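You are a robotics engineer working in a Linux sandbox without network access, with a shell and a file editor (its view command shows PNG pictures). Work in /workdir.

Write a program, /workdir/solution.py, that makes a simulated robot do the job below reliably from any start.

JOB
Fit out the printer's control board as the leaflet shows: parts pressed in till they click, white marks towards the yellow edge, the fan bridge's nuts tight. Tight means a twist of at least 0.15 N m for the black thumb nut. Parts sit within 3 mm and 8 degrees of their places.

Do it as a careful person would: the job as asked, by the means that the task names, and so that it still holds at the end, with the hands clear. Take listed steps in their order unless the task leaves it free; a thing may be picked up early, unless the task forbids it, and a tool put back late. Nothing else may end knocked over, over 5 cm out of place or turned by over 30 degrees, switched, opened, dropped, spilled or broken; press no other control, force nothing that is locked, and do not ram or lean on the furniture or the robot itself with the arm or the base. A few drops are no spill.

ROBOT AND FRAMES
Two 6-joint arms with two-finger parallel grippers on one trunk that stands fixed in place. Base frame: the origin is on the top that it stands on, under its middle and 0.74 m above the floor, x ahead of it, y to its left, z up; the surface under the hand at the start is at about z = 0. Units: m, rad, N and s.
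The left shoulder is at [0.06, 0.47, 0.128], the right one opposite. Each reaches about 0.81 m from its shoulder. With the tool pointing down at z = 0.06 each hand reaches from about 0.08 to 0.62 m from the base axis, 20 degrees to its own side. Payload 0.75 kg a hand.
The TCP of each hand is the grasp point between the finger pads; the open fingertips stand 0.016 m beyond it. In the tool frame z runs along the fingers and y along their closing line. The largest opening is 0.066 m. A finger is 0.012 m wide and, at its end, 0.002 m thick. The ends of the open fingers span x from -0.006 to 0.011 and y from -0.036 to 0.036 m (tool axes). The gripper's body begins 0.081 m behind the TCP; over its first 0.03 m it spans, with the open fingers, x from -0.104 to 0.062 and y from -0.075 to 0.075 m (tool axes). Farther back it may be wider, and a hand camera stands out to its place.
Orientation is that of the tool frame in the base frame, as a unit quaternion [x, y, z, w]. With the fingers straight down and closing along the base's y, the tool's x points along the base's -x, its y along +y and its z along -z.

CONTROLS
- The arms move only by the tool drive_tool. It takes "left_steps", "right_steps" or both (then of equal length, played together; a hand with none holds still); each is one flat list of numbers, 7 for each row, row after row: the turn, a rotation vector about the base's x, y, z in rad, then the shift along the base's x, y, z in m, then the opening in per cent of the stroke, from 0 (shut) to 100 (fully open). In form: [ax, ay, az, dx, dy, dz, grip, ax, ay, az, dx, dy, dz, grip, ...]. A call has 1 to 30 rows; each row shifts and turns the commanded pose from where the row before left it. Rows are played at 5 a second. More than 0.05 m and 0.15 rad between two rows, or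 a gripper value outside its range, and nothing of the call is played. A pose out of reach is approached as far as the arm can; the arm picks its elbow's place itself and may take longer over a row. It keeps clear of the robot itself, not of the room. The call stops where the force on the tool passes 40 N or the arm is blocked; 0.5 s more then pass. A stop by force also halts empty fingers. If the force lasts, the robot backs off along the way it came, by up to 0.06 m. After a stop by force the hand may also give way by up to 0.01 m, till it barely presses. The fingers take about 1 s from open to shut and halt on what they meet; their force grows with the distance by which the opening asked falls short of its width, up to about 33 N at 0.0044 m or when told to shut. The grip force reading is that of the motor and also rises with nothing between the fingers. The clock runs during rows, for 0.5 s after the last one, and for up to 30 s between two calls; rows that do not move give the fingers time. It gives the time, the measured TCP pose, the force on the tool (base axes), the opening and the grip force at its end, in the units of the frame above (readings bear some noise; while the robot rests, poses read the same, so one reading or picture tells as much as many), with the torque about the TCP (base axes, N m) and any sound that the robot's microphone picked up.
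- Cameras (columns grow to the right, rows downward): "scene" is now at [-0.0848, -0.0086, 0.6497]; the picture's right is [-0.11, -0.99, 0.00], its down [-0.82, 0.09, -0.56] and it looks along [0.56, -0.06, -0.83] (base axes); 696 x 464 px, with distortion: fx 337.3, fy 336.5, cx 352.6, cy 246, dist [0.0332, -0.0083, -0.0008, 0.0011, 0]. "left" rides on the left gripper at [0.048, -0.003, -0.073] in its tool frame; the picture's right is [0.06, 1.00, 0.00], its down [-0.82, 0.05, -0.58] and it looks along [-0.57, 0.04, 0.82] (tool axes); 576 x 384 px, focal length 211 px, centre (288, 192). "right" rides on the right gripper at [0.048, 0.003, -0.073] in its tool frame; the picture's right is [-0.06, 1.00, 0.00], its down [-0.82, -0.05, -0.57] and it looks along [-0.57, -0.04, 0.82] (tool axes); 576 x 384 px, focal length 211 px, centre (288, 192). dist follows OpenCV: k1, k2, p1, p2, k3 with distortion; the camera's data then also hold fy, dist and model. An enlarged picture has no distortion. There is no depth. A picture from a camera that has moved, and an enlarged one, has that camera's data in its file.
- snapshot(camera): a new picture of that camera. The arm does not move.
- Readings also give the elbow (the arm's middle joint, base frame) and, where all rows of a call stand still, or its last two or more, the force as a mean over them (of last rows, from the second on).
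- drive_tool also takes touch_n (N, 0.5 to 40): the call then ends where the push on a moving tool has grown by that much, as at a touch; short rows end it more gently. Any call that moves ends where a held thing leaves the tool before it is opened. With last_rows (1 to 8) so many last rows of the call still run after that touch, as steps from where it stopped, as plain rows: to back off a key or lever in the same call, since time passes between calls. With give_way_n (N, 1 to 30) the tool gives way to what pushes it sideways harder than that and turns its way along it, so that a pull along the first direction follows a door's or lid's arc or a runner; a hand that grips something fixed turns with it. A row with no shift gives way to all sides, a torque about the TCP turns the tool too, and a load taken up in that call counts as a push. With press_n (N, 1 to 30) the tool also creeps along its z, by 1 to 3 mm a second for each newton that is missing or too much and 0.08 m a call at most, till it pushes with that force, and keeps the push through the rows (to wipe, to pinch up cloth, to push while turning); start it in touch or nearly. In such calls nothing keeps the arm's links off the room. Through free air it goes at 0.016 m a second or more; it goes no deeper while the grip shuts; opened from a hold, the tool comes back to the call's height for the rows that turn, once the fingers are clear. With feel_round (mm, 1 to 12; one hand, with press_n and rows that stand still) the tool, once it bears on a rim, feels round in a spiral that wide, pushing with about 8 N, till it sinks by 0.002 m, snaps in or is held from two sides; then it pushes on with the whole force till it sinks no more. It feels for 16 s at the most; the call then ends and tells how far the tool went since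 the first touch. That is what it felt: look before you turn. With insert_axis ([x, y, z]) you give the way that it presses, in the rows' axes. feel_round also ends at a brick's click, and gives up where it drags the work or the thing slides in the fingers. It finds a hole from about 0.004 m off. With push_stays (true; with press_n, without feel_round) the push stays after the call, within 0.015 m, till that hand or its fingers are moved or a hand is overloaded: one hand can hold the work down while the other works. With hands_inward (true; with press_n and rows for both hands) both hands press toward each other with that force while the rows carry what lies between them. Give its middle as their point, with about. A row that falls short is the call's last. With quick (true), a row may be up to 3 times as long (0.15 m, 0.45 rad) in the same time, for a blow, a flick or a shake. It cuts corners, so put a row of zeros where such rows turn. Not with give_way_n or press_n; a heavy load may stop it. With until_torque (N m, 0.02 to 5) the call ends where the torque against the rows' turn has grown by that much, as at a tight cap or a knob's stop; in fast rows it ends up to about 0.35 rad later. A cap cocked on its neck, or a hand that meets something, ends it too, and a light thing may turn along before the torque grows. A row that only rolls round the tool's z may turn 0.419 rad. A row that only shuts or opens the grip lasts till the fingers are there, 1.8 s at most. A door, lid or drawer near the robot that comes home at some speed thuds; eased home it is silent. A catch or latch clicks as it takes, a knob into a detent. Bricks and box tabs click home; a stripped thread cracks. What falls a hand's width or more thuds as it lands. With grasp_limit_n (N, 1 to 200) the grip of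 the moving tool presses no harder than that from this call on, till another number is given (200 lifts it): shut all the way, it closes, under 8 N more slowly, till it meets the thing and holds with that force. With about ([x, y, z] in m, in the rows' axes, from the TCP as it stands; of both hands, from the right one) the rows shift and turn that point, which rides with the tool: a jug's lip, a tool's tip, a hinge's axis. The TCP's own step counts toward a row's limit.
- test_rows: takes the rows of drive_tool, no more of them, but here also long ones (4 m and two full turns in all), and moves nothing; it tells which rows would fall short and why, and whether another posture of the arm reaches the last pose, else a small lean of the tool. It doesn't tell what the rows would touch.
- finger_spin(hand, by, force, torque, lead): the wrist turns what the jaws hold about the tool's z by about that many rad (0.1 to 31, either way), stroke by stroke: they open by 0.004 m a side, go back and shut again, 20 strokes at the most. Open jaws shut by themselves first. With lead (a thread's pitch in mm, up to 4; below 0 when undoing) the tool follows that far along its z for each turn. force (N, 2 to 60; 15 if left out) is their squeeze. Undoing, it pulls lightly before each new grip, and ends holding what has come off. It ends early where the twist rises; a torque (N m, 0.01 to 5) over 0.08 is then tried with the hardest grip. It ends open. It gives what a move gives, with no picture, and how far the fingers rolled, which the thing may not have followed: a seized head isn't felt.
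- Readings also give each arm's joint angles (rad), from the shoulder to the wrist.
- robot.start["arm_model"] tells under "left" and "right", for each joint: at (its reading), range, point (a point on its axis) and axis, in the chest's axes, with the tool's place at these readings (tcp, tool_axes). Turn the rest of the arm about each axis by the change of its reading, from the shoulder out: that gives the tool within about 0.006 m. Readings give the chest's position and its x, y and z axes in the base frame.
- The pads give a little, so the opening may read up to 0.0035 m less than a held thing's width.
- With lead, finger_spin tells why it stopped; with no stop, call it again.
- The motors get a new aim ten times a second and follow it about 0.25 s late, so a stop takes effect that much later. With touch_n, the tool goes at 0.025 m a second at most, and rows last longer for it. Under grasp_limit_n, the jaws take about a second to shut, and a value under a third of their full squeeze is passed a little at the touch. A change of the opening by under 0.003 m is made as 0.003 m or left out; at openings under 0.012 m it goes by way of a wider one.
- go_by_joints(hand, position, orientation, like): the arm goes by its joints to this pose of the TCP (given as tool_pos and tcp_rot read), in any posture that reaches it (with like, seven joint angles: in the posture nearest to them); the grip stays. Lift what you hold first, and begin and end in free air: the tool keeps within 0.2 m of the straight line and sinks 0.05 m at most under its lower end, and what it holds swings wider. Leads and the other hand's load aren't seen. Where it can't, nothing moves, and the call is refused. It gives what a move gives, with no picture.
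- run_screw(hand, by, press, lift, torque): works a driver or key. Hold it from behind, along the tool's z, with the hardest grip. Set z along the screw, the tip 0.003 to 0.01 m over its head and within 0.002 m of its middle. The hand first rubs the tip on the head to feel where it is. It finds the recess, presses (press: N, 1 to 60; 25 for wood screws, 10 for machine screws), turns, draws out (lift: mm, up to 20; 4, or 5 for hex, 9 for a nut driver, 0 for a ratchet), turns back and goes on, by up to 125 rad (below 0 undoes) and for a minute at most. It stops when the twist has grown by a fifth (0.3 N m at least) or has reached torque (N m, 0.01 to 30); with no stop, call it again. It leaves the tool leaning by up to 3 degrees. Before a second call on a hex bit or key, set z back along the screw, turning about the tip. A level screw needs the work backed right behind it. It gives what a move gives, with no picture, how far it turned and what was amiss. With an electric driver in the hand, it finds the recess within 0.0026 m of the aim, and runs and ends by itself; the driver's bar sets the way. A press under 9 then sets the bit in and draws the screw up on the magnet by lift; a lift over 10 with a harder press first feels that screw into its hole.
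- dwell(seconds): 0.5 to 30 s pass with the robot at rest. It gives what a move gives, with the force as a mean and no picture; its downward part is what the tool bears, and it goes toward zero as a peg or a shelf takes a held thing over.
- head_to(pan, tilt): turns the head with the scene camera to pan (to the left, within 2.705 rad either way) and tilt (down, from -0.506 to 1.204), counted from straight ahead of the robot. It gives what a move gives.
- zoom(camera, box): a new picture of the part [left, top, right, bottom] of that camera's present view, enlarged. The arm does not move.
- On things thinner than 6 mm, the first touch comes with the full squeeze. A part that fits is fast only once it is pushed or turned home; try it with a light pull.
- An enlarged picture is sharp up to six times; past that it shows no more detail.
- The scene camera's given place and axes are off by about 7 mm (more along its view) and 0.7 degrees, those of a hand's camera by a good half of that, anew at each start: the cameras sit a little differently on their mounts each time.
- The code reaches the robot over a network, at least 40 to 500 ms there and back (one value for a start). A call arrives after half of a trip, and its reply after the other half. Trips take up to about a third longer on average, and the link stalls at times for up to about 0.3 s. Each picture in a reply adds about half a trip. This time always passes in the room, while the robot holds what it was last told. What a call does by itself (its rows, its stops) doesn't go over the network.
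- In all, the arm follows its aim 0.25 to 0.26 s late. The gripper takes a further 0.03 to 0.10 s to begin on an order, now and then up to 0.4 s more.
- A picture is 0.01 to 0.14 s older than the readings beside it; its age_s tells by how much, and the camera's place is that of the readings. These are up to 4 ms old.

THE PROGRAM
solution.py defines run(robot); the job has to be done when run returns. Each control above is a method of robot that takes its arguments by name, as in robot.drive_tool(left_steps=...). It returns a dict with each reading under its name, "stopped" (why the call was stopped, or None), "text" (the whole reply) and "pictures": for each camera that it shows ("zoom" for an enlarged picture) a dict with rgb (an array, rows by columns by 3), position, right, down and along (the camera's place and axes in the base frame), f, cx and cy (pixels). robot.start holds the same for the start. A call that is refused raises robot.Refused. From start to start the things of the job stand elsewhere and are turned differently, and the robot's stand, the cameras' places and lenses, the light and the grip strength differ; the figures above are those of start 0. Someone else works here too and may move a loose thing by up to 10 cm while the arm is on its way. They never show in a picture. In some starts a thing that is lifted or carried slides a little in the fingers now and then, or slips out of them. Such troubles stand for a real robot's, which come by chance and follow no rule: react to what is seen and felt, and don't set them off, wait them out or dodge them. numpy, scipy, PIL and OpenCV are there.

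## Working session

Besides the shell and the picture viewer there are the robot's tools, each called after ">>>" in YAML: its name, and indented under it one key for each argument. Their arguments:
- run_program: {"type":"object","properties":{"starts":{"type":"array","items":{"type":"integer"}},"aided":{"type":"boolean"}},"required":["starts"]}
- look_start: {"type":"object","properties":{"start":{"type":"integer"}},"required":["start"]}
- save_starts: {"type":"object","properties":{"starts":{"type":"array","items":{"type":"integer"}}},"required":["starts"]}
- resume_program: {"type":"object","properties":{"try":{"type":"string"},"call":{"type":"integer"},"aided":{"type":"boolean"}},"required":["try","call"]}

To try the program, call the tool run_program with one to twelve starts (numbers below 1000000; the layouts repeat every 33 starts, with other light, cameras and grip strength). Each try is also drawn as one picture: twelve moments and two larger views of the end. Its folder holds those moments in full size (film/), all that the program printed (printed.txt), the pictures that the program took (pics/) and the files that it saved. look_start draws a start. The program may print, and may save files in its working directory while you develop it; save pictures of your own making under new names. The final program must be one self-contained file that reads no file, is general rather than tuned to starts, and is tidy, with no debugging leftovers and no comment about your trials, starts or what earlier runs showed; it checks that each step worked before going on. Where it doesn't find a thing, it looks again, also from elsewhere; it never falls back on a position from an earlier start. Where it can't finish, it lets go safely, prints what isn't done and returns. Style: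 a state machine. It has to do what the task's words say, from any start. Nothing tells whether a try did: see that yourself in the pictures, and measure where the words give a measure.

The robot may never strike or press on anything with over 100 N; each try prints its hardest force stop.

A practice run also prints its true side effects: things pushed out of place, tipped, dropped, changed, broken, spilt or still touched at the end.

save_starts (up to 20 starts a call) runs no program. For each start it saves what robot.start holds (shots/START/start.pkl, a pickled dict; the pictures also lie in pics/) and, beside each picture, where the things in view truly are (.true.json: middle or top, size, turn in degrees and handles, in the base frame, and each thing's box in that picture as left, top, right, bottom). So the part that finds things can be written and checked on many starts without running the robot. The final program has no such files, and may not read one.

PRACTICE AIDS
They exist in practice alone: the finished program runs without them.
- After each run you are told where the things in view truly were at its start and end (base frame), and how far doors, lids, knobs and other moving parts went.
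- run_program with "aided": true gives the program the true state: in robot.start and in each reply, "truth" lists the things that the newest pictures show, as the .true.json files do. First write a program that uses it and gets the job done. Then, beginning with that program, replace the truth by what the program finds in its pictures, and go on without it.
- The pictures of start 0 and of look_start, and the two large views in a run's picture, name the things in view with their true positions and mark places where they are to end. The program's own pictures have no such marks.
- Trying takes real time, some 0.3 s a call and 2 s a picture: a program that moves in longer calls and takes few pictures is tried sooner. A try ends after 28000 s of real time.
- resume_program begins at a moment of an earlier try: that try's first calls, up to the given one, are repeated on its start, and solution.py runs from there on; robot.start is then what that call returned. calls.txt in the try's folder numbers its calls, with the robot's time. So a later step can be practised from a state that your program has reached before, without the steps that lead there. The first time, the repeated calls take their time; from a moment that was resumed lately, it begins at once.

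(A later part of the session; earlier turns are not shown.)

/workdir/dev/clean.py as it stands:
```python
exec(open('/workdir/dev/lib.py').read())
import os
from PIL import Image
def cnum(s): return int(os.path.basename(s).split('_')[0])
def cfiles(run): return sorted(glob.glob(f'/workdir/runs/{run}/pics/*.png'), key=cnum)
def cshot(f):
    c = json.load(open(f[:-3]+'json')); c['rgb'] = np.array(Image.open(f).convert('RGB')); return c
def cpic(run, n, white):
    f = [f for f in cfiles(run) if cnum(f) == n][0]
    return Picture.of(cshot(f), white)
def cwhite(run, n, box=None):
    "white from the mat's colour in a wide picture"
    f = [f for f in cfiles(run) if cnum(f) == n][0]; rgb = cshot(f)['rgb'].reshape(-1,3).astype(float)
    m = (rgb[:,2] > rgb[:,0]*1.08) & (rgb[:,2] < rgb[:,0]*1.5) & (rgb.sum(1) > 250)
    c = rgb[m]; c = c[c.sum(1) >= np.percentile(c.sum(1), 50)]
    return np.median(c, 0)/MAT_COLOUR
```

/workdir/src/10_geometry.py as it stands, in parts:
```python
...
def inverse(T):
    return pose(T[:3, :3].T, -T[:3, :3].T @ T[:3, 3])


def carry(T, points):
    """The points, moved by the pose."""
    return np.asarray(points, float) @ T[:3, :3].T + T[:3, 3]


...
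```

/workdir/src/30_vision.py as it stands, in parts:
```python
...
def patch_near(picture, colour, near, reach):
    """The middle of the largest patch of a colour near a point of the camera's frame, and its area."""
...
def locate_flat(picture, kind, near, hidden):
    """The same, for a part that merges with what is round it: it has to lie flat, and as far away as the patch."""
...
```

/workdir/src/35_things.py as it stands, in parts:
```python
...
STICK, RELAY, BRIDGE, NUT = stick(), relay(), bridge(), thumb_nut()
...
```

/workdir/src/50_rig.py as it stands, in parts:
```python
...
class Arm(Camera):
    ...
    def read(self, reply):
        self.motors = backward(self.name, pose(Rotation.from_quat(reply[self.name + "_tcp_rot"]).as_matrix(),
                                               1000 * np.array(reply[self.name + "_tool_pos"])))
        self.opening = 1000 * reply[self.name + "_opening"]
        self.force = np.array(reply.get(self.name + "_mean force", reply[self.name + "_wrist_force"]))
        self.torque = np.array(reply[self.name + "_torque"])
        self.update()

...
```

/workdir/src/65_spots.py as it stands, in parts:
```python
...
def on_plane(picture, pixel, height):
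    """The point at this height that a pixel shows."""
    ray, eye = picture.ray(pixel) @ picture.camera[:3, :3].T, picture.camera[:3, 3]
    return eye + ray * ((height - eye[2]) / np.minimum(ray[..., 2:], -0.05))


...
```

View /workdir/v/a.png

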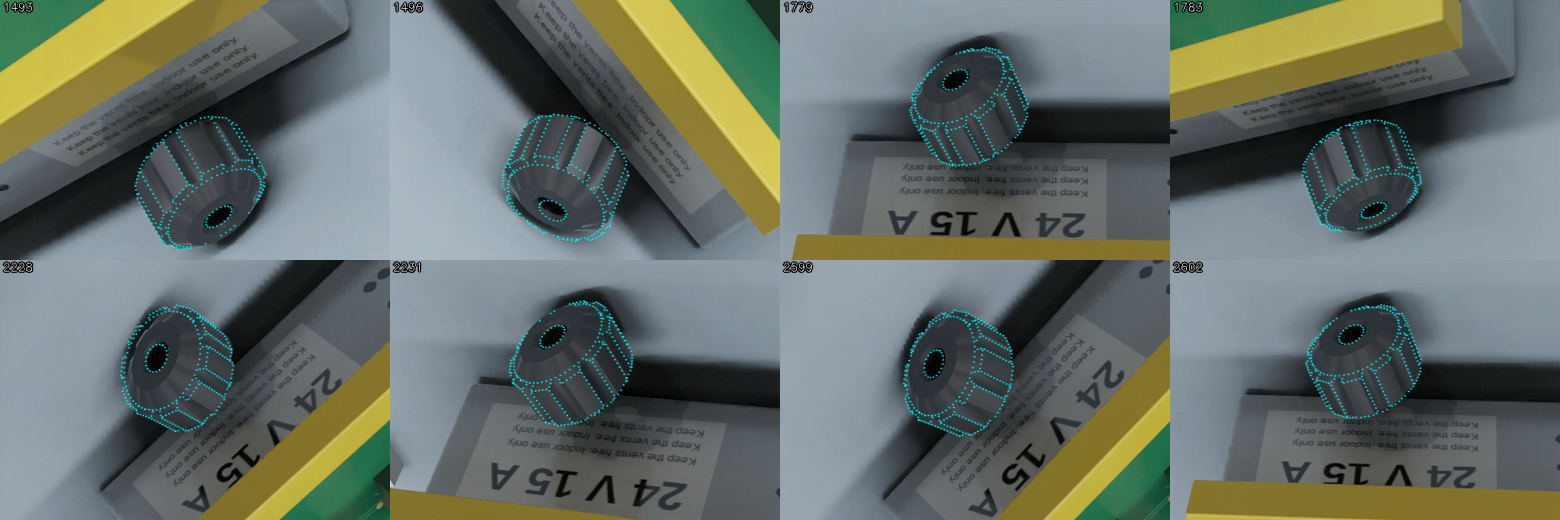

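```bash
cd /tmp && cat > t2.py <<'EOF'
exec(open('/workdir/dev/clean.py').read())
run='047_start213'
white=cwhite(run,1511)
fs=[f for f in cfiles(run) if cnum(f)>1470 and 'zoom' in f]
calls={int(l.split()[0].strip(':.')):l for l in open(f'/workdir/runs/{run}/calls.txt') if l.split() and l.split()[0].strip(':.').isdigit()}
print(len(fs)); print(fs[:3]); print([calls[k][:120] for k in list(calls)[1490:1497]])
nums=[cnum(f) for f in fs]
second=[n for n in nums if n-1 in nums and n+1 not in nums]
print(len(second),second)
res=[]
for b in second:
    P=cpic(run,b,white)
    if P.camera[2,3]>400: continue
    near=carry(inverse(P.camera),on_plane(P,P.size/2,18))
    _,area=patch_near(P,'black',near,25)
    for kind in (NUT,RELAY):
        fit=locate_flat(P,kind,near,[])
        W=P.camera@fit.pose
        print(b,kind.name,'area %.0f edges %.2f colour %.2f score %.0f seen %.0f'%(area,fit.edges,fit.colour,fit.score,fit.seen),carry(W,kind.shape.middle).round(0),'*'*(fit.fair and fit.edges>0.33 and fit.score>60))
        res.append((b,kind.name,fit))
EOF
python3 t2.py; cd /workdir; grep -n "def ground" -A28 src/70_survey.py; grep -n "def afloat" -A16 src/70_survey.py; grep -n "def watch" -A48 src/70_survey.py
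```

```text
574
['/workdir/runs/047_start213/pics/1471_zoom.png', '/workdir/runs/047_start213/pics/1482_zoom.png', '/workdir/runs/047_start213/pics/1492_zoom.png']
['1491 2297.5 s drive_tool\n', '1492 2297.6 s snapshot\n', '1493 2301.9 s drive_tool\n', '1494 2305.9 s drive_tool\n', '1495 2306.1 s zoom\n', '1496 2306.3 s zoom\n', '1497 2312.6 s drive_tool\n']
254 [1493, 1496, 1509, 1514, 1517, 1520, 1523, 1526, 1529, 1534, 1537, 1540, 1543, 1548, 1552, 1557, 1560, 1567, 1570, 1575, 1578, 1582, 1587, 1590, 1597, 1600, 1606, 1609, 1612, 1615, 1619, 1622, 1628, 1631, 1634, 1637, 1640, 1643, 1647, 1650, 1655, 1658, 1665, 1670, 1702, 1705, 1719, 1722, 1725, 1730, 1733, 1736, 1739, 1744, 1747, 1750, 1753, 1759, 1762, 1765, 1768, 1771, 1774, 1779, 1783, 1786, 1789, 1792, 1795, 1798, 1801, 1811, 1814, 1817, 1821, 1829, 1832, 1835, 1839, 1847, 1855, 1858, 1862, 1866, 1871, 1874, 1881, 1884, 1888, 1896, 1899, 1902, 1905, 1934, 1937, 1946, 1953, 1964, 1967, 1972, 1975, 1978, 1981, 1984, 1988, 1991, 1995, 1998, 2004, 2007, 2014, 2017, 2020, 2023, 2028, 2031, 2035, 2038, 2043, 2048, 2051, 2055, 2058, 2061, 2068, 2071, 2075, 2078, 2087, 2090, 2109, 2113, 2116, 2119, 2123, 2126, 2129, 2133, 2140, 2143, 2146, 2149, 2152, 2155, 2158, 2161, 2164, 2176, 2179, 2182, 2186, 2189, 2193, 2196, 2199, 2202, 2208, 2211, 2214, 2217, 2220, 2223, 2228, 2231, 2239, 2242, 2245, 2248, 2251, 2254, 2257, 2260, 2265, 2269, 2272, 2275, 2278, 2281, 2289, 2293, 2296, 2299, 2316, 2319, 2323, 2326, 2355, 2360, 2375, 2380, 2390, 2393, 2396, 2399, 2403, 2406, 2410, 2413, 2419, 2422, 2425, 2428, 2431, 2434, 2438, 2441, 2449, 2453, 2459, 2462, 2465, 2472, 2475, 2479, 2482, 2486, 2489, 2493, 2496, 2521, 2524, 2527, 2530, 2549, 2556, 2559, 2562, 2566, 2569, 2573, 2576, 2579, 2582, 2588, 2591, 2594, 2599, 2602, 2609,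 2612, 2616, 2623, 2627, 2638, 2641, 2644, 2647, 2655, 2658, 2663, 2666, 2677, 2690, 2693]
1493 thumb nut area 1270 edges 0.51 colour 1.00 score 349 seen 135 [267. -74.  13.] *
1493 relay area 1270 edges 0.36 colour 0.99 score 436 seen 175 [267. -78.  16.] *
1496 thumb nut area 1297 edges 0.41 colour 1.00 score 304 seen 143 [266. -84.  11.] *
1496 relay area 1297 edges 0.45 colour 0.91 score 338 seen 112 [263. -84.  18.] *
1514 thumb nut area 74 edges 0.31 colour 0.38 score -103 seen 102 [ 248. -242.   15.] 
1514 relay area 74 edges 0.35 colour 0.32 score -195 seen 174 [ 241. -251.   16.] 
1517 thumb nut area 63 edges 0.28 colour 0.33 score -116 seen 103 [ 249. -245.   18.] 
1517 relay area 63 edges 0.36 colour 0.22 score -145 seen 99 [ 251. -228.   18.] 
1520 thumb nut area 372 edges 0.30 colour 0.69 score -27 seen 86 [ 247. -311.   22.] 
1520 relay area 372 edges 0.52 colour 0.66 score 75 seen 150 [ 248. -305.    9.] *
1523 thumb nut area 104 edges 0.33 colour 0.50 score -40 seen 101 [ 244. -308.   20.] 
1523 relay area 104 edges 0.38 colour 0.78 score 15 seen 156 [ 240. -311.   13.] 
1526 thumb nut area 144 edges 0.34 colour 0.63 score 67 seen 98 [ 306. -272.   19.] 
1526 relay area 144 edges 0.37 colour 0.57 score -13 seen 161 [ 301. -271.   11.] 
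1529 thumb nut area 170 edges 0.34 colour 0.64 score 103 seen 103 [ 304. -272.   15.] 
1529 relay area 170 edges 0.45 colour 0.60 score 125 seen 151 [ 310. -275.   10.] *
1534 thumb nut area 122 edges 0.20 colour 0.41 score -109 seen 90 [ 344. -114.   19.] 
1534 relay area 122 edges 0.49 colour 0.57 score -25 seen 67 [ 328. -104.   21.] 
1537 thumb nut area 517 edges 0.25 colour 1.00 score 17 seen 103 [ 362. -117.   18.] 
1537 relay area 517 edges 0.37 colour 0.94 score 190 seen 136 [ 357. -111.   14.] *
1540 thumb nut area 12 edges 0.18 colour 0.99 score -61 seen 105 [-64. -97.  16.] 
1540 relay area 12 edges 0.27 colour 0.86 score -68 seen 103 [-65. -96.  18.] 
1543 thumb nut area 1111 edges 0.19 colour 1.00 score 195 seen 103 [-28. -30.  15.] 
1543 relay area 1111 edges 0.21 colour 0.96 score 343 seen 181 [-20. -36.  26.] 
1548 thumb nut area 40 edges 0.22 colour 0.98 score -33 seen 107 [-66.  54.  12.] 
1548 relay area 40 edges 0.24 colour 0.79 score -120 seen 155 [-65.  36.  29.] 
1552 thumb nut area 147 edges 0.22 colour 0.98 score -48 seen 112 [-88.  94.  15.] 
1552 relay area 147 edges 0.36 colour 0.74 score -118 seen 157 [-91.  90.  27.] 
1557 thumb nut area 982 edges 0.38 colour 0.86 score 77 seen 117 [ 305. -334.   18.] *
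1557 relay area 982 edges 0.31 colour 0.83 score 103 seen 125 [ 296. -349.   31.] 
1560 thumb nut area 187 edges 0.35 colour 0.60 score 63 seen 116 [ 310. -327.   17.] 
1560 relay area 187 edges 0.44 colour 0.53 score 43 seen 86 [ 311. -325.   17.] 
1567 thumb nut area 114 edges 0.40 colour 0.41 score -4 seen 110 [ 248. -160.   19.] 
1567 relay area 114 edges 0.43 colour 0.35 score -68 seen 158 [ 249. -170.   15.] 
1570 thumb nut area 14 edges 0.45 colour 0.12 score -138 seen 97 [ 247. -163.   14.] 
1570 relay area 14 edges 0.48 colour 0.05 score -167 seen 90 [ 250. -166.    9.] 
1575 thumb nut area 215 edges 0.18 colour 0.64 score -100 seen 104 [343. 107.  20.] 
1575 relay area 215 edges 0.34 colour 0.34 score -161 seen 125 [329. 105.  26.] 
1578 thumb nut area 315 edges 0.26 colour 1.00 score -43 seen 104 [333. 104.  18.] 
1578 relay area 315 edges 0.30 colour 0.97 score -3 seen 174 [336. 102.  20.] 
1582 thumb nut area 119 edges 0.39 colour 0.37 score -18 seen 141 [ 246. -200.   18.] 
1582 relay area 119 edges 0.43 colour 0.37 score -46 seen 162 [ 245. -207.   12.] 
1587 thumb nut area 536 edges 0.21 colour 0.94 score -30 seen 105 [ -68. -256.   13.] 
1587 relay area 536 edges 0.42 colour 0.98 score 67 seen 46 [ -71. -248.   10.] *
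1590 thumb nut area 10 edges 0.25 colour 0.94 score -33 seen 104 [ -61. -273.   21.] 
1590 relay area 10 edges 0.32 colour 0.99 score 33 seen 152 [ -67. -262.   18.] 
1597 thumb nut area 325 edges 0.27 colour 0.71 score 87 seen 115 [369.  52.  16.] 
1597 relay area 325 edges 0.40 colour 0.66 score 135 seen 101 [373.  51.  17.] *
1600 thumb nut area 274 edges 0.25 colour 0.52 score -109 seen 138 [378.  75.  11.] 
1600 relay area 274 edges 0.33 colour 0.61 score -54 seen 174 [377.  76.  13.] 
1606 thumb nut area 64 edges 0.21 colour 0.90 score -44 seen 98 [ -61. -282.   19.] 
1606 relay area 64 edges 0.32 colour 0.87 score -17 seen 151 [ -65. -270.   25.] 
1609 thumb nut area 574 edges 0.26 colour 0.99 score 2 seen 105 [ -73. -308.   16.] 
1609 relay area 574 edges 0.28 colour 1.00 score 38 seen 155 [ -74. -300.   20.] 
1612 thumb nut area 942 edges 0.33 colour 0.82 score 67 seen 98 [396. -42.  18.] 
1612 relay area 942 edges 0.40 colour 0.92 score 251 seen 97 [397. -45.  18.] *
1615 thumb nut area 1157 edges 0.27 colour 1.00 score 48 seen 110 [351.  -6.  15.] 
1615 relay area 1157 edges 0.29 colour 0.90 score 80 seen 111 [348.  -6.  16.] 
1619 thumb nut area 269 edges 0.22 colour 0.42 score -131 seen 104 [381.  24.  21.] 
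1619 relay area 269 edges 0.44 colour 0.27 score -155 seen 96 [370.  42.  14.] 
1622 thumb nut area 1104 edges 0.31 colour 0.87 score 152 seen 120 [409.  54.  24.] 
1622 relay area 1104 edges 0.44 colour 0.85 score 235 seen 126 [410.  64.  20.] *
1628 thumb nut area 1481 edges 0.23 colour 1.00 score 35 seen 97 [ 403. -100.   14.] 
1628 relay area 1481 edges 0.31 colour 0.97 score 163 seen 115 [ 403. -101.   17.] 
1631 thumb nut area 1389 edges 0.28 colour 1.00 score 57 seen 103 [403. -83.  20.] 
1631 relay area 1389 edges 0.28 colour 0.87 score 162 seen 184 [ 393. -100.   22.] 
1634 thumb nut area 1318 edges 0.23 colour 1.00 score 126 seen 97 [384. -60.  21.] 
1634 relay area 1318 edges 0.30 colour 0.76 score 154 seen 148 [382. -66.  16.] 
1637 thumb nut area 1129 edges 0.20 colour 1.00 score 124 seen 145 [377. -71.  22.] 
1637 relay area 1129 edges 0.33 colour 0.93 score 271 seen 191 [371. -70.  15.] *
1640 thumb nut area 200 edges 0.35 colour 0.56 score 20 seen 108 [364. -86.  22.] 
1640 relay area 200 edges 0.46 colour 0.49 score -19 seen 132 [364. -82.  14.] 
1643 thumb nut area 628 edges 0.28 colour 0.92 score 123 seen 104 [ 385. -121.   19.] 
1643 relay area 628 edges 0.37 colour 0.77 score 103 seen 99 [ 386. -103.   14.] 
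1647 thumb nut area 723 edges 0.30 colour 0.82 score -6 seen 102 [365. -12.  16.] 
1647 relay area 723 edges 0.38 colour 1.00 score 140 seen 160 [364.  -5.  18.] *
1650 thumb nut area 778 edges 0.37 colour 1.00 score 209 seen 109 [399.  24.  20.] *
1650 relay area 778 edges 0.53 colour 0.80 score 244 seen 100 [400.  30.  19.] *
1655 thumb nut area 596 edges 0.25 colour 0.97 score -30 seen 164 [407.  80.  14.] 
1655 relay area 596 edges 0.31 colour 0.94 score 62 seen 151 [398.  72.  22.] 
1658 thumb nut area 1262 edges 0.31 colour 0.98 score 33 seen 119 [388.  83.  23.] 
1658 relay area 1262 edges 0.35 colour 0.89 score 74 seen 92 [387.  92.  16.] *
1665 thumb nut area 98 edges 0.14 colour 0.94 score -86 seen 97 [-8. 25. 27.] 
1665 relay area 98 edges 0.17 colour 0.86 score -128 seen 166 [-9. 33. 23.] 
1670 thumb nut area 1037 edges 0.27 colour 1.00 score 51 seen 98 [405.  85.  14.] 
1670 relay area 1037 edges 0.42 colour 0.60 score 55 seen 159 [400.  62.  28.] 
1702 thumb nut area 196 edges 0.33 colour 0.55 score 48 seen 120 [ 245. -241.   20.] 
1702 relay area 196 edges 0.38 colour 0.60 score 48 seen 103 [ 247. -239.   26.] 
1705 thumb nut area 827 edges 0.15 colour 1.00 score 215 seen 113 [ 255. -238.   15.] 
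1705 relay area 827 edges 0.23 colour 0.89 score 238 seen 131 [ 257. -240.   22.] 
1722 thumb nut area 338 edges 0.37 colour 0.79 score 50 seen 107 [387.  78.  14.] 
1722 relay area 338 edges 0.46 colour 0.77 score 114 seen 97 [393.  80.   8.] *
1725 thumb nut area 799 edges 0.30 colour 1.00 score 192 seen 106 [403.  77.  16.] 
1725 relay area 799 edges 0.41 colour 0.63 score 190 seen 140 [405.  75.  11.] *
1730 thumb nut area 1415 edges 0.29 colour 1.00 score 27 seen 95 [393.   5.  10.] 
1730 relay area 1415 edges 0.39 colour 0.99 score 191 seen 168 [389.  10.  13.] *
1733 thumb nut area 942 edges 0.32 colour 0.91 score 77 seen 102 [406. -26.  17.] 
1733 relay area 942 edges 0.41 colour 0.91 score 155 seen 100 [405. -25.  18.] *
1736 thumb nut area 1269 edges 0.25 colour 1.00 score 38 seen 103 [332. -25.  11.] 
1736 relay area 1269 edges 0.26 colour 0.92 score 109 seen 143 [315. -26.  19.] 
1739 thumb nut area 278 edges 0.16 colour 0.37 score -207 seen 162 [371. -61.  22.] 
1739 relay area 278 edges 0.28 colour 0.47 score -153 seen 156 [375. -66.  22.] 
1744 thumb nut area 1114 edges 0.36 colour 0.86 score 141 seen 109 [406.  21.  20.] *
1744 relay area 1114 edges 0.47 colour 0.85 score 211 seen 127 [403.  26.  20.] *
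1747 thumb nut area 1236 edges 0.25 colour 0.99 score 6 seen 117 [384. -24.  15.] 
1747 relay area 1236 edges 0.32 colour 0.88 score 84 seen 150 [380. -19.  13.] 
1750 thumb nut area 1334 edges 0.26 colour 1.00 score 70 seen 136 [393. -17.  19.] 
1750 relay area 1334 edges 0.33 colour 1.00 score 171 seen 176 [395. -13.  21.] *
1753 thumb nut area 580 edges 0.32 colour 0.53 score -22 seen 111 [399.  56.  14.] 
1753 relay area 580 edges 0.53 colour 0.50 score 60 seen 120 [395.  63.  16.] 
1759 thumb nut area 832 edges 0.28 colour 1.00 score 93 seen 107 [ 253. -248.   14.] 
1759 relay area 832 edges 0.35 colour 0.92 score 113 seen 88 [ 249. -249.   18.] *
1762 thumb nut area 85 edges 0.33 colour 0.37 score -91 seen 104 [ 248. -242.   20.] 
1762 relay area 85 edges 0.34 colour 0.39 score -200 seen 177 [ 254. -234.   17.] 
1765 thumb nut area 204 edges 0.33 colour 0.66 score 77 seen 104 [ 307. -272.   15.] 
1765 relay area 204 edges 0.48 colour 0.86 score 195 seen 140 [ 306. -274.    9.] *
1768 thumb nut area 678 edges 0.28 colour 0.87 score 80 seen 94 [ 301. -276.   18.] 
1768 relay area 678 edges 0.39 colour 0.90 score 205 seen 152 [ 299. -275.   14.] *
1771 thumb nut area 93 edges 0.43 colour 0.52 score 24 seen 100 [ 304. -168.   20.] 
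1771 relay area 93 edges 0.34 colour 0.36 score -186 seen 149 [ 296. -169.   14.] 
1774 thumb nut area 159 edges 0.33 colour 0.64 score 31 seen 99 [ 308. -219.   21.] 
1774 relay area 159 edges 0.47 colour 0.58 score 38 seen 156 [ 300. -218.   19.] 
1779 thumb nut area 1531 edges 0.48 colour 1.00 score 300 seen 151 [274. -85.  18.] *
1779 relay area 1531 edges 0.31 colour 0.94 score 336 seen 140 [277. -84.  15.] 
1783 thumb nut area 1188 edges 0.46 colour 1.00 score 288 seen 145 [266. -77.  11.] *
1783 relay area 1188 edges 0.33 colour 1.00 score 410 seen 174 [265. -81.  20.] *
1786 thumb nut area 742 edges 0.28 colour 0.97 score 170 seen 113 [391. -43.  20.] 
1786 relay area 742 edges 0.34 colour 0.84 score 183 seen 84 [392. -41.  21.] 
1789 thumb nut area 905 edges 0.33 colour 0.80 score 110 seen 98 [392. -95.  11.] 
1789 relay area 905 edges 0.35 colour 0.84 score 202 seen 132 [396. -89.  12.] 
1792 thumb nut area 1448 edges 0.28 colour 1.00 score 6 seen 103 [ 376. -101.   17.] 
1792 relay area 1448 edges 0.42 colour 0.58 score -6 seen 151 [374. -88.  18.] 
1795 thumb nut area 800 edges 0.26 colour 0.48 score -69 seen 101 [363. -64.  16.] 
1795 relay area 800 edges 0.40 colour 0.57 score 11 seen 201 [370. -57.  13.] 
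1798 thumb nut area 1452 edges 0.26 colour 1.00 score 215 seen 138 [406. -69.  15.] 
1798 relay area 1452 edges 0.47 colour 0.91 score 286 seen 143 [402. -79.  21.] *
1801 thumb nut area 972 edges 0.36 colour 0.99 score 266 seen 100 [344. -20.  18.] *
1801 relay area 972 edges 0.55 colour 0.93 score 454 seen 109 [339. -23.  23.] *
1811 thumb nut area 1316 edges 0.36 colour 1.00 score 149 seen 95 [395. -71.  14.] *
1811 relay area 1316 edges 0.40 colour 0.88 score 158 seen 103 [396. -66.  13.] *
1814 thumb nut area 1515 edges 0.31 colour 0.99 score 109 seen 97 [373. -88.  17.] 
1814 relay area 1515 edges 0.47 colour 0.95 score 321 seen 110 [378. -94.  15.] *
1817 thumb nut area 435 edges 0.23 colour 1.00 score -37 seen 101 [ 382. -104.   21.] 
1817 relay area 435 edges 0.29 colour 0.94 score 31 seen 143 [ 382. -102.   21.] 
1821 thumb nut area 1235 edges 0.35 colour 0.98 score 99 seen 120 [ 382. -109.   14.] *
1821 relay area 1235 edges 0.36 colour 0.93 score 166 seen 164 [ 379. -103.   14.] *
1829 thumb nut area 1417 edges 0.24 colour 1.00 score 5 seen 100 [402.  81.  12.] 
1829 relay area 1417 edges 0.30 colour 0.98 score 101 seen 110 [403.  87.  17.] 
1832 thumb nut area 1397 edges 0.22 colour 1.00 score -1 seen 94 [403.  79.   9.] 
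1832 relay area 1397 edges 0.31 colour 0.97 score 124 seen 127 [402.  84.   8.] 
1835 thumb nut area 570 edges 0.36 colour 0.84 score 137 seen 121 [270.  93.   9.] 
1835 relay area 570 edges 0.37 colour 0.61 score 71 seen 154 [276.  91.  18.] 
1839 thumb nut area 838 edges 0.18 colour 0.92 score 41 seen 179 [288.  83.  13.] 
1839 relay area 838 edges 0.36 colour 0.99 score 210 seen 90 [289.  82.  27.] *
1847 thumb nut area 744 edges 0.16 colour 1.00 score 59 seen 95 [410. 138.  22.] 
1847 relay area 744 edges 0.14 colour 0.96 score 48 seen 121 [410. 139.  23.] 
1855 thumb nut area 940 edges 0.23 colour 1.00 score -9 seen 132 [411. -32.  21.] 
1855 relay area 940 edges 0.33 colour 0.96 score 146 seen 144 [407. -44.  11.] 
< truncated lines 163-395 >
...345 edges 0.31 colour 0.97 score 128 seen 111 [392. -68.  22.] 
2425 relay area 1345 edges 0.34 colour 0.81 score 67 seen 148 [401. -73.  12.] 
2428 thumb nut area 915 edges 0.25 colour 0.99 score 114 seen 105 [ 400. -172.   19.] 
2428 relay area 915 edges 0.24 colour 0.87 score 311 seen 140 [ 397. -173.   17.] 
2431 thumb nut area 1326 edges 0.18 colour 0.94 score 16 seen 163 [ 418. -108.   21.] 
2431 relay area 1326 edges 0.38 colour 0.97 score 257 seen 163 [ 423. -110.   22.] *
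2434 thumb nut area 232 edges 0.22 colour 0.64 score 38 seen 116 [369. -69.  16.] 
2434 relay area 232 edges 0.57 colour 0.53 score 129 seen 147 [372. -74.  19.] *
2438 thumb nut area 516 edges 0.32 colour 0.83 score 81 seen 102 [385.  -0.  18.] 
2438 relay area 516 edges 0.36 colour 0.58 score 10 seen 122 [389.   2.  16.] 
2441 thumb nut area 983 edges 0.29 colour 0.82 score 131 seen 119 [404.  45.  21.] 
2441 relay area 983 edges 0.50 colour 0.95 score 353 seen 101 [402.  30.  17.] *
2449 thumb nut area 34 edges 0.23 colour 0.87 score -72 seen 100 [ 8. 64. 16.] 
2449 relay area 34 edges 0.22 colour 0.96 score -82 seen 137 [13. 57. 17.] 
2453 thumb nut area 197 edges 0.20 colour 0.82 score -68 seen 110 [ 1. 40. 15.] 
2453 relay area 197 edges 0.21 colour 0.59 score -173 seen 131 [ 6. 38. 20.] 
2459 thumb nut area 118 edges 0.36 colour 1.00 score 28 seen 103 [ -62. -126.   22.] 
2459 relay area 118 edges 0.42 colour 0.98 score 89 seen 144 [ -67. -125.   18.] *
2462 thumb nut area 304 edges 0.20 colour 1.00 score -10 seen 104 [ -84. -124.   16.] 
2462 relay area 304 edges 0.48 colour 0.99 score 109 seen 47 [ -86. -109.   14.] *
2465 thumb nut area 1068 edges 0.28 colour 1.00 score 82 seen 118 [387.  25.  20.] 
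2465 relay area 1068 edges 0.34 colour 0.88 score 113 seen 156 [387.  26.  20.] *
2472 thumb nut area 62 edges 0.37 colour 0.65 score 33 seen 101 [ 305. -326.   13.] 
2472 relay area 62 edges 0.37 colour 0.75 score 58 seen 119 [ 303. -324.   12.] 
2475 thumb nut area 160 edges 0.36 colour 0.66 score 106 seen 104 [ 313. -323.   25.] 
2475 relay area 160 edges 0.63 colour 0.48 score 99 seen 85 [ 313. -320.   28.] *
2479 thumb nut area 1164 edges 0.30 colour 0.75 score 4 seen 96 [404.  71.  20.] 
2479 relay area 1164 edges 0.46 colour 0.63 score 207 seen 157 [388.  71.  27.] *
2482 thumb nut area 896 edges 0.25 colour 1.00 score 121 seen 107 [409.  81.  16.] 
2482 relay area 896 edges 0.49 colour 0.99 score 273 seen 129 [405.  79.  13.] *
2486 thumb nut area 79 edges 0.35 colour 0.33 score -66 seen 108 [ 302. -269.   16.] 
2486 relay area 79 edges 0.37 colour 0.51 score -69 seen 118 [ 303. -279.   24.] 
2489 thumb nut area 144 edges 0.41 colour 0.60 score 54 seen 103 [ 307. -271.   23.] 
2489 relay area 144 edges 0.44 colour 0.55 score 29 seen 164 [ 311. -272.   12.] 
2493 thumb nut area 662 edges 0.32 colour 0.88 score 149 seen 96 [268.  92.  13.] 
2493 relay area 662 edges 0.34 colour 0.79 score 100 seen 149 [274.  89.  19.] 
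2496 thumb nut area 1114 edges 0.20 colour 1.00 score 72 seen 99 [281.  88.  14.] 
2496 relay area 1114 edges 0.33 colour 0.98 score 195 seen 145 [291. 107.  22.] *
2521 thumb nut area 870 edges 0.32 colour 0.97 score 65 seen 86 [380.  59.  28.] 
2521 relay area 870 edges 0.31 colour 1.00 score 92 seen 176 [397.  59.  17.] 
2524 thumb nut area 884 edges 0.33 colour 1.00 score 102 seen 111 [390.  56.  24.] *
2524 relay area 884 edges 0.38 colour 0.99 score 181 seen 149 [386.  53.  23.] *
2527 thumb nut area 756 edges 0.30 colour 0.92 score 73 seen 109 [376.  50.  28.] 
2527 relay area 756 edges 0.36 colour 0.98 score 165 seen 143 [383.  49.  25.] *
2530 thumb nut area 1149 edges 0.33 colour 1.00 score 86 seen 80 [394.  47.  26.] 
2530 relay area 1149 edges 0.37 colour 0.70 score 33 seen 148 [394.  58.  21.] 
2559 thumb nut area 1147 edges 0.35 colour 0.94 score 194 seen 105 [405.  67.  18.] *
2559 relay area 1147 edges 0.44 colour 0.92 score 457 seen 109 [403.  68.  22.] *
2562 thumb nut area 147 edges 0.40 colour 0.48 score 9 seen 114 [369.  76.  15.] 
2562 relay area 147 edges 0.56 colour 0.49 score 44 seen 137 [378.  74.  14.] 
2566 thumb nut area 974 edges 0.34 colour 0.99 score 128 seen 128 [395. -11.  16.] *
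2566 relay area 974 edges 0.33 colour 0.98 score 183 seen 151 [400. -18.  17.] 
2569 thumb nut area 1163 edges 0.24 colour 0.96 score 21 seen 96 [344.  -7.  12.] 
2569 relay area 1163 edges 0.30 colour 0.86 score 40 seen 104 [343.  -6.  14.] 
2573 thumb nut area 1530 edges 0.23 colour 1.00 score 42 seen 107 [396. -15.  24.] 
2573 relay area 1530 edges 0.32 colour 0.85 score 153 seen 138 [386. -14.  24.] 
2576 thumb nut area 668 edges 0.33 colour 0.95 score 127 seen 103 [399.  56.  12.] *
2576 relay area 668 edges 0.45 colour 0.67 score 120 seen 91 [401.  59.  16.] *
2579 thumb nut area 1019 edges 0.27 colour 0.93 score 11 seen 110 [353.  -4.  13.] 
2579 relay area 1019 edges 0.30 colour 0.93 score 70 seen 142 [355.  -1.  15.] 
2582 thumb nut area 526 edges 0.40 colour 0.82 score 113 seen 119 [388.  -5.  16.] 
2582 relay area 526 edges 0.42 colour 0.60 score 26 seen 95 [391.   2.  22.] 
2588 thumb nut area 1073 edges 0.33 colour 0.89 score 151 seen 102 [401. -94.  10.] *
2588 relay area 1073 edges 0.35 colour 0.78 score 228 seen 177 [400. -91.  12.] 
2591 thumb nut area 504 edges 0.26 colour 0.99 score 140 seen 96 [ 334. -126.   17.] 
2591 relay area 504 edges 0.20 colour 0.79 score 103 seen 166 [ 329. -126.   19.] 
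2594 thumb nut area 716 edges 0.32 colour 0.95 score 116 seen 105 [384. -98.  23.] 
2594 relay area 716 edges 0.40 colour 0.63 score 66 seen 118 [389. -86.  20.] *
2599 thumb nut area 1622 edges 0.42 colour 1.00 score 258 seen 160 [274. -86.  15.] *
2599 relay area 1622 edges 0.35 colour 0.92 score 321 seen 143 [281. -91.  12.] *
2602 thumb nut area 1554 edges 0.44 colour 1.00 score 288 seen 152 [274. -84.  17.] *
2602 relay area 1554 edges 0.33 colour 0.97 score 408 seen 160 [284. -74.  23.] *
2609 thumb nut area 108 edges 0.40 colour 0.43 score 4 seen 103 [ 247. -161.   18.] 
2609 relay area 108 edges 0.43 colour 0.32 score -96 seen 164 [ 246. -169.   12.] 
2612 thumb nut area 16 edges 0.38 colour 0.14 score -159 seen 122 [ 245. -160.   15.] 
2612 relay area 16 edges 0.41 colour 0.11 score -307 seen 116 [ 240. -173.   23.] 
2616 thumb nut area 157 edges 0.31 colour 0.53 score 22 seen 104 [ 247. -201.   19.] 
2616 relay area 157 edges 0.41 colour 0.79 score 96 seen 165 [ 246. -207.   12.] *
2623 thumb nut area 643 edges 0.31 colour 0.88 score 140 seen 110 [271.  96.  13.] 
2623 relay area 643 edges 0.42 colour 0.72 score 118 seen 157 [275.  93.  19.] *
2627 thumb nut area 842 edges 0.21 colour 1.00 score 72 seen 92 [289.  80.  15.] 
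2627 relay area 842 edges 0.35 colour 0.99 score 153 seen 131 [289.  81.  18.] *
2638 thumb nut area 1327 edges 0.28 colour 0.99 score 92 seen 109 [406. -87.  23.] 
2638 relay area 1327 edges 0.29 colour 0.75 score 97 seen 156 [396. -93.  14.] 
2641 thumb nut area 1513 edges 0.18 colour 1.00 score -16 seen 119 [404. -95.  12.] 
2641 relay area 1513 edges 0.35 colour 0.98 score 140 seen 104 [ 398. -101.   12.] *
2644 thumb nut area 1352 edges 0.28 colour 1.00 score 114 seen 95 [391. -66.  18.] 
2644 relay area 1352 edges 0.39 colour 0.95 score 239 seen 162 [392. -67.  33.] *
2647 thumb nut area 782 edges 0.27 colour 1.00 score 101 seen 110 [ 409. -153.   18.] 
2647 relay area 782 edges 0.23 colour 0.92 score 219 seen 176 [ 409. -154.   20.] 
2655 thumb nut area 1164 edges 0.30 colour 0.93 score 17 seen 110 [406.  70.  18.] 
2655 relay area 1164 edges 0.30 colour 0.96 score 160 seen 130 [403.  91.   9.] 
2658 thumb nut area 1240 edges 0.19 colour 1.00 score -15 seen 105 [414.  77.  14.] 
2658 relay area 1240 edges 0.32 colour 0.95 score 94 seen 109 [410.  87.  14.] 
2663 thumb nut area 1218 edges 0.26 colour 0.96 score 128 seen 121 [ 303. -316.   24.] 
2663 relay area 1218 edges 0.44 colour 0.95 score 324 seen 150 [ 303. -316.   19.] *
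2666 thumb nut area 164 edges 0.37 colour 0.65 score 103 seen 103 [ 304. -324.   17.] 
2666 relay area 164 edges 0.55 colour 0.43 score 46 seen 92 [ 309. -326.   32.] 
2677 thumb nut area 690 edges 0.02 colour 1.00 score -54 seen 101 [ 408. -305.   17.] 
2677 relay area 690 edges 0.03 colour 1.00 score -47 seen 153 [ 406. -303.   16.] 
2690 thumb nut area 89 edges 0.33 colour 0.38 score -57 seen 102 [ 246. -241.   18.] 
2690 relay area 89 edges 0.42 colour 0.29 score -169 seen 158 [ 245. -250.   13.] 
2693 thumb nut area 490 edges 0.16 colour 1.00 score -33 seen 111 [ 268. -237.   19.] 
2693 relay area 490 edges 0.16 colour 0.83 score -70 seen 122 [ 269. -241.   18.] 
313:    def ground(self, part):
314-        """Draws a loose part's pose towards what it rests on."""
315-        height, up = self.height(part), np.r_[0, 0, 0, part.pose[2, :3]]
316-        variance = up @ part.covariance @ up + 1.0
317-        if height ** 2 < 9 * variance:
318-            gain = part.covariance @ up / variance
319-            part.place = part.place @ nudge(-gain * height, part.kind.shape.middle)
320-            part.covariance = part.covariance - np.outer(gain, gain) * variance
321-
322-    def compare_hands(self, part, taker):
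323-        """Sees the other hand's fingers beside a held part, and gives the part the pose that it has for that hand.
324-
325-        Returns that correction."""
326-        giver, tips, spread = part.holder, finger_ends(taker.opening), doubt(0.012, 2.0)
327-        picture = giver.close_up(np.vstack([carry(taker.tool, (tips.hull + tips.hull.clip((-2, -99, 16), (8, 99, 16))) / 2),
328-                                            around(part.middle, part.kind.shape.radius)]))
329-        self.watch(giver, part, 0.05, 1.0, picture)
330-        seen, covariance = inverse(giver.pose) @ taker.tool, spread ** 2
331-        hidden = in_view(giver, giver.fingers() + [(part.kind.body, part.pose)])
332-        fit = Matcher(picture, tips, carry(seen, TIP), hidden).track(seen, spread, TIP, enough=0.45)
333-        if fit.edges > 0.33:
334-            seen, covariance, _ = fit.weighed(seen, covariance, TIP, 0.02)
335-        held = inverse(giver.pose @ seen) @ part.pose
336-        carried = twice(held).T @ lever(carry(held, part.kind.shape.middle) - TIP)
337-        part.pose, part.covariance = taker.tool @ held, part.covariance + carried @ covariance @ carried.T
338-        part.loosen(0.5 * DEG, 0.3)
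339-        return taker.tool @ inverse(giver.pose @ seen)
99:    def afloat(self, kind, place):
100-        """How far a part at this pose would be from anything that it could rest on; below zero it would sink in."""
101-        corners, things = carry(place, kind.shape.hull), self.floors() + [(BOARD_BODY, self.board)] + self.mounted()
102-        return float(min(shape.distance(carry(inverse(T), corners)).min() for shape, T in things))
103-
104-    def on_mat(self, points, margin=0.0):
105-        return (np.abs(carry(inverse(self.mat), points) - MAT.middle) < MAT.high - MAT.middle - margin)[..., :2].all(-1)
106-
107-    def height(self, part):
108-        """How far a part seems to be over the mat or the table."""
109-        corners = carry(part.pose, part.kind.shape.hull)
110-        return float((carry(inverse(self.mat), corners)[:, 2] - np.where(self.on_mat(corners, 3), MAT.high[2], MAT.low[2])).min())
111-
112-    def park(self, arm):
113-        if np.abs(arm.joints - arm.home).max() > 0.1:
114-            self.room.travel(arm, arm.home)
115-
269:    def watch(self, camera, part, angle, distance, picture=None, astray=np.eye(4)):
270-        """Looks at a part that may have moved by so much, and brings its pose up to date.
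271-
272-        Returns the share of its edges that were seen; nought, if it was not made out."""
273-        shape = part.kind.shape
274-        if picture is None:
275-            picture = camera.close_up(around(part.middle, shape.radius + 2 * distance))
276-        expected = inverse(camera.pose) @ part.pose
277-        matcher = Matcher(picture, shape, carry(expected, shape.middle), self.covers(camera, part, astray), 8 + 2 * distance)
278-        swing = part.swing * min(0.15, 4 / shape.radius)
279-        fit = matcher.track(expected, doubt(angle, distance))
280-        spread = np.linalg.cholesky(doubt(angle, distance) ** 2 + np.outer(swing, swing) / 2)
281-        for share, enough in ((1, 0.7), (2.2, 0.58)):
282-            if part.holder is not None and fit.edges < enough:
283-                swung = max((matcher.track(expected @ nudge(side * share * swing, shape.middle), spread, tries=1) for side in (-1, 1)),
284-                            key=lambda other: other.score)
285-                fit = swung if swung.score > fit.score + 15 * share else fit
286-        for ribs in (-12 * DEG, 12 * DEG) if part.kind is NUT and fit.edges < 0.58 else ():
287-            turned = matcher.track(fit.pose @ pose(spin(2, ribs)), doubt(0.04, 1.0), tries=1)
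288-            if turned.score > fit.score + 15:
289-                fit, expected = turned, expected @ pose(spin(2, gap(np.eye(4), inverse(expected) @ turned.pose)[2]))
290-        from_below = part.kind is not NUT and unit(inverse(fit.pose)[:3, 3])[2] < -0.6  # there the parts look the same both ways
291-        if part.kind.flip is not None and part.sure < 150 and fit.fair and not from_below:
292-            flipped = matcher.track(fit.pose @ part.kind.flip, doubt(0.03, 0.7), tries=1)
293-            if flipped.score > fit.score:
294-                fit = max(fit, matcher.track(flipped.pose @ part.kind.flip, doubt(0.03, 0.7), tries=1), key=lambda other: other.score)
295-            part.sure += np.clip(fit.score - flipped.score, -100, 100)
296-            if part.sure < 0:
297-                part.turn(part.kind.flip)
298-                fit, expected, part.sure = flipped, expected @ part.kind.flip, -part.sure
299-        if not fit.fair:
300-            return 0.0
301-        still = fit.weighed(expected, part.covariance + doubt(0.2 * angle, 0.2 * distance) ** 2, shape.middle)
302-        moved = max((fit.weighed(expected, part.covariance + doubt(share * angle, share * distance) ** 2 + np.outer(swing, swing), shape.middle)
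303-                     for share in (0.3, 2.0)), key=lambda outcome: outcome[2])
304-        if moved[2] > still[2] + 2:
305-            seen, part.covariance, _ = moved
306-        elif camera is part.holder:  # a look from the same side tells nothing new of the distance
307-            seen, part.covariance, _ = fit.weighed(expected, part.covariance + doubt(0.2 * angle, 0.2 * distance) ** 2, shape.middle, 0.04)
308-        else:
309-            seen, part.covariance, _ = still
310-        part.pose = camera.pose @ seen
311-        return fit.edges
312-
313-    def ground(self, part):
314-        """Draws a loose part's pose towards what it rests on."""
315-        height, up = self.height(part), np.r_[0, 0, 0, part.pose[2, :3]]
316-        variance = up @ part.covariance @ up + 1.0
317-        if height ** 2 < 9 * variance:
```

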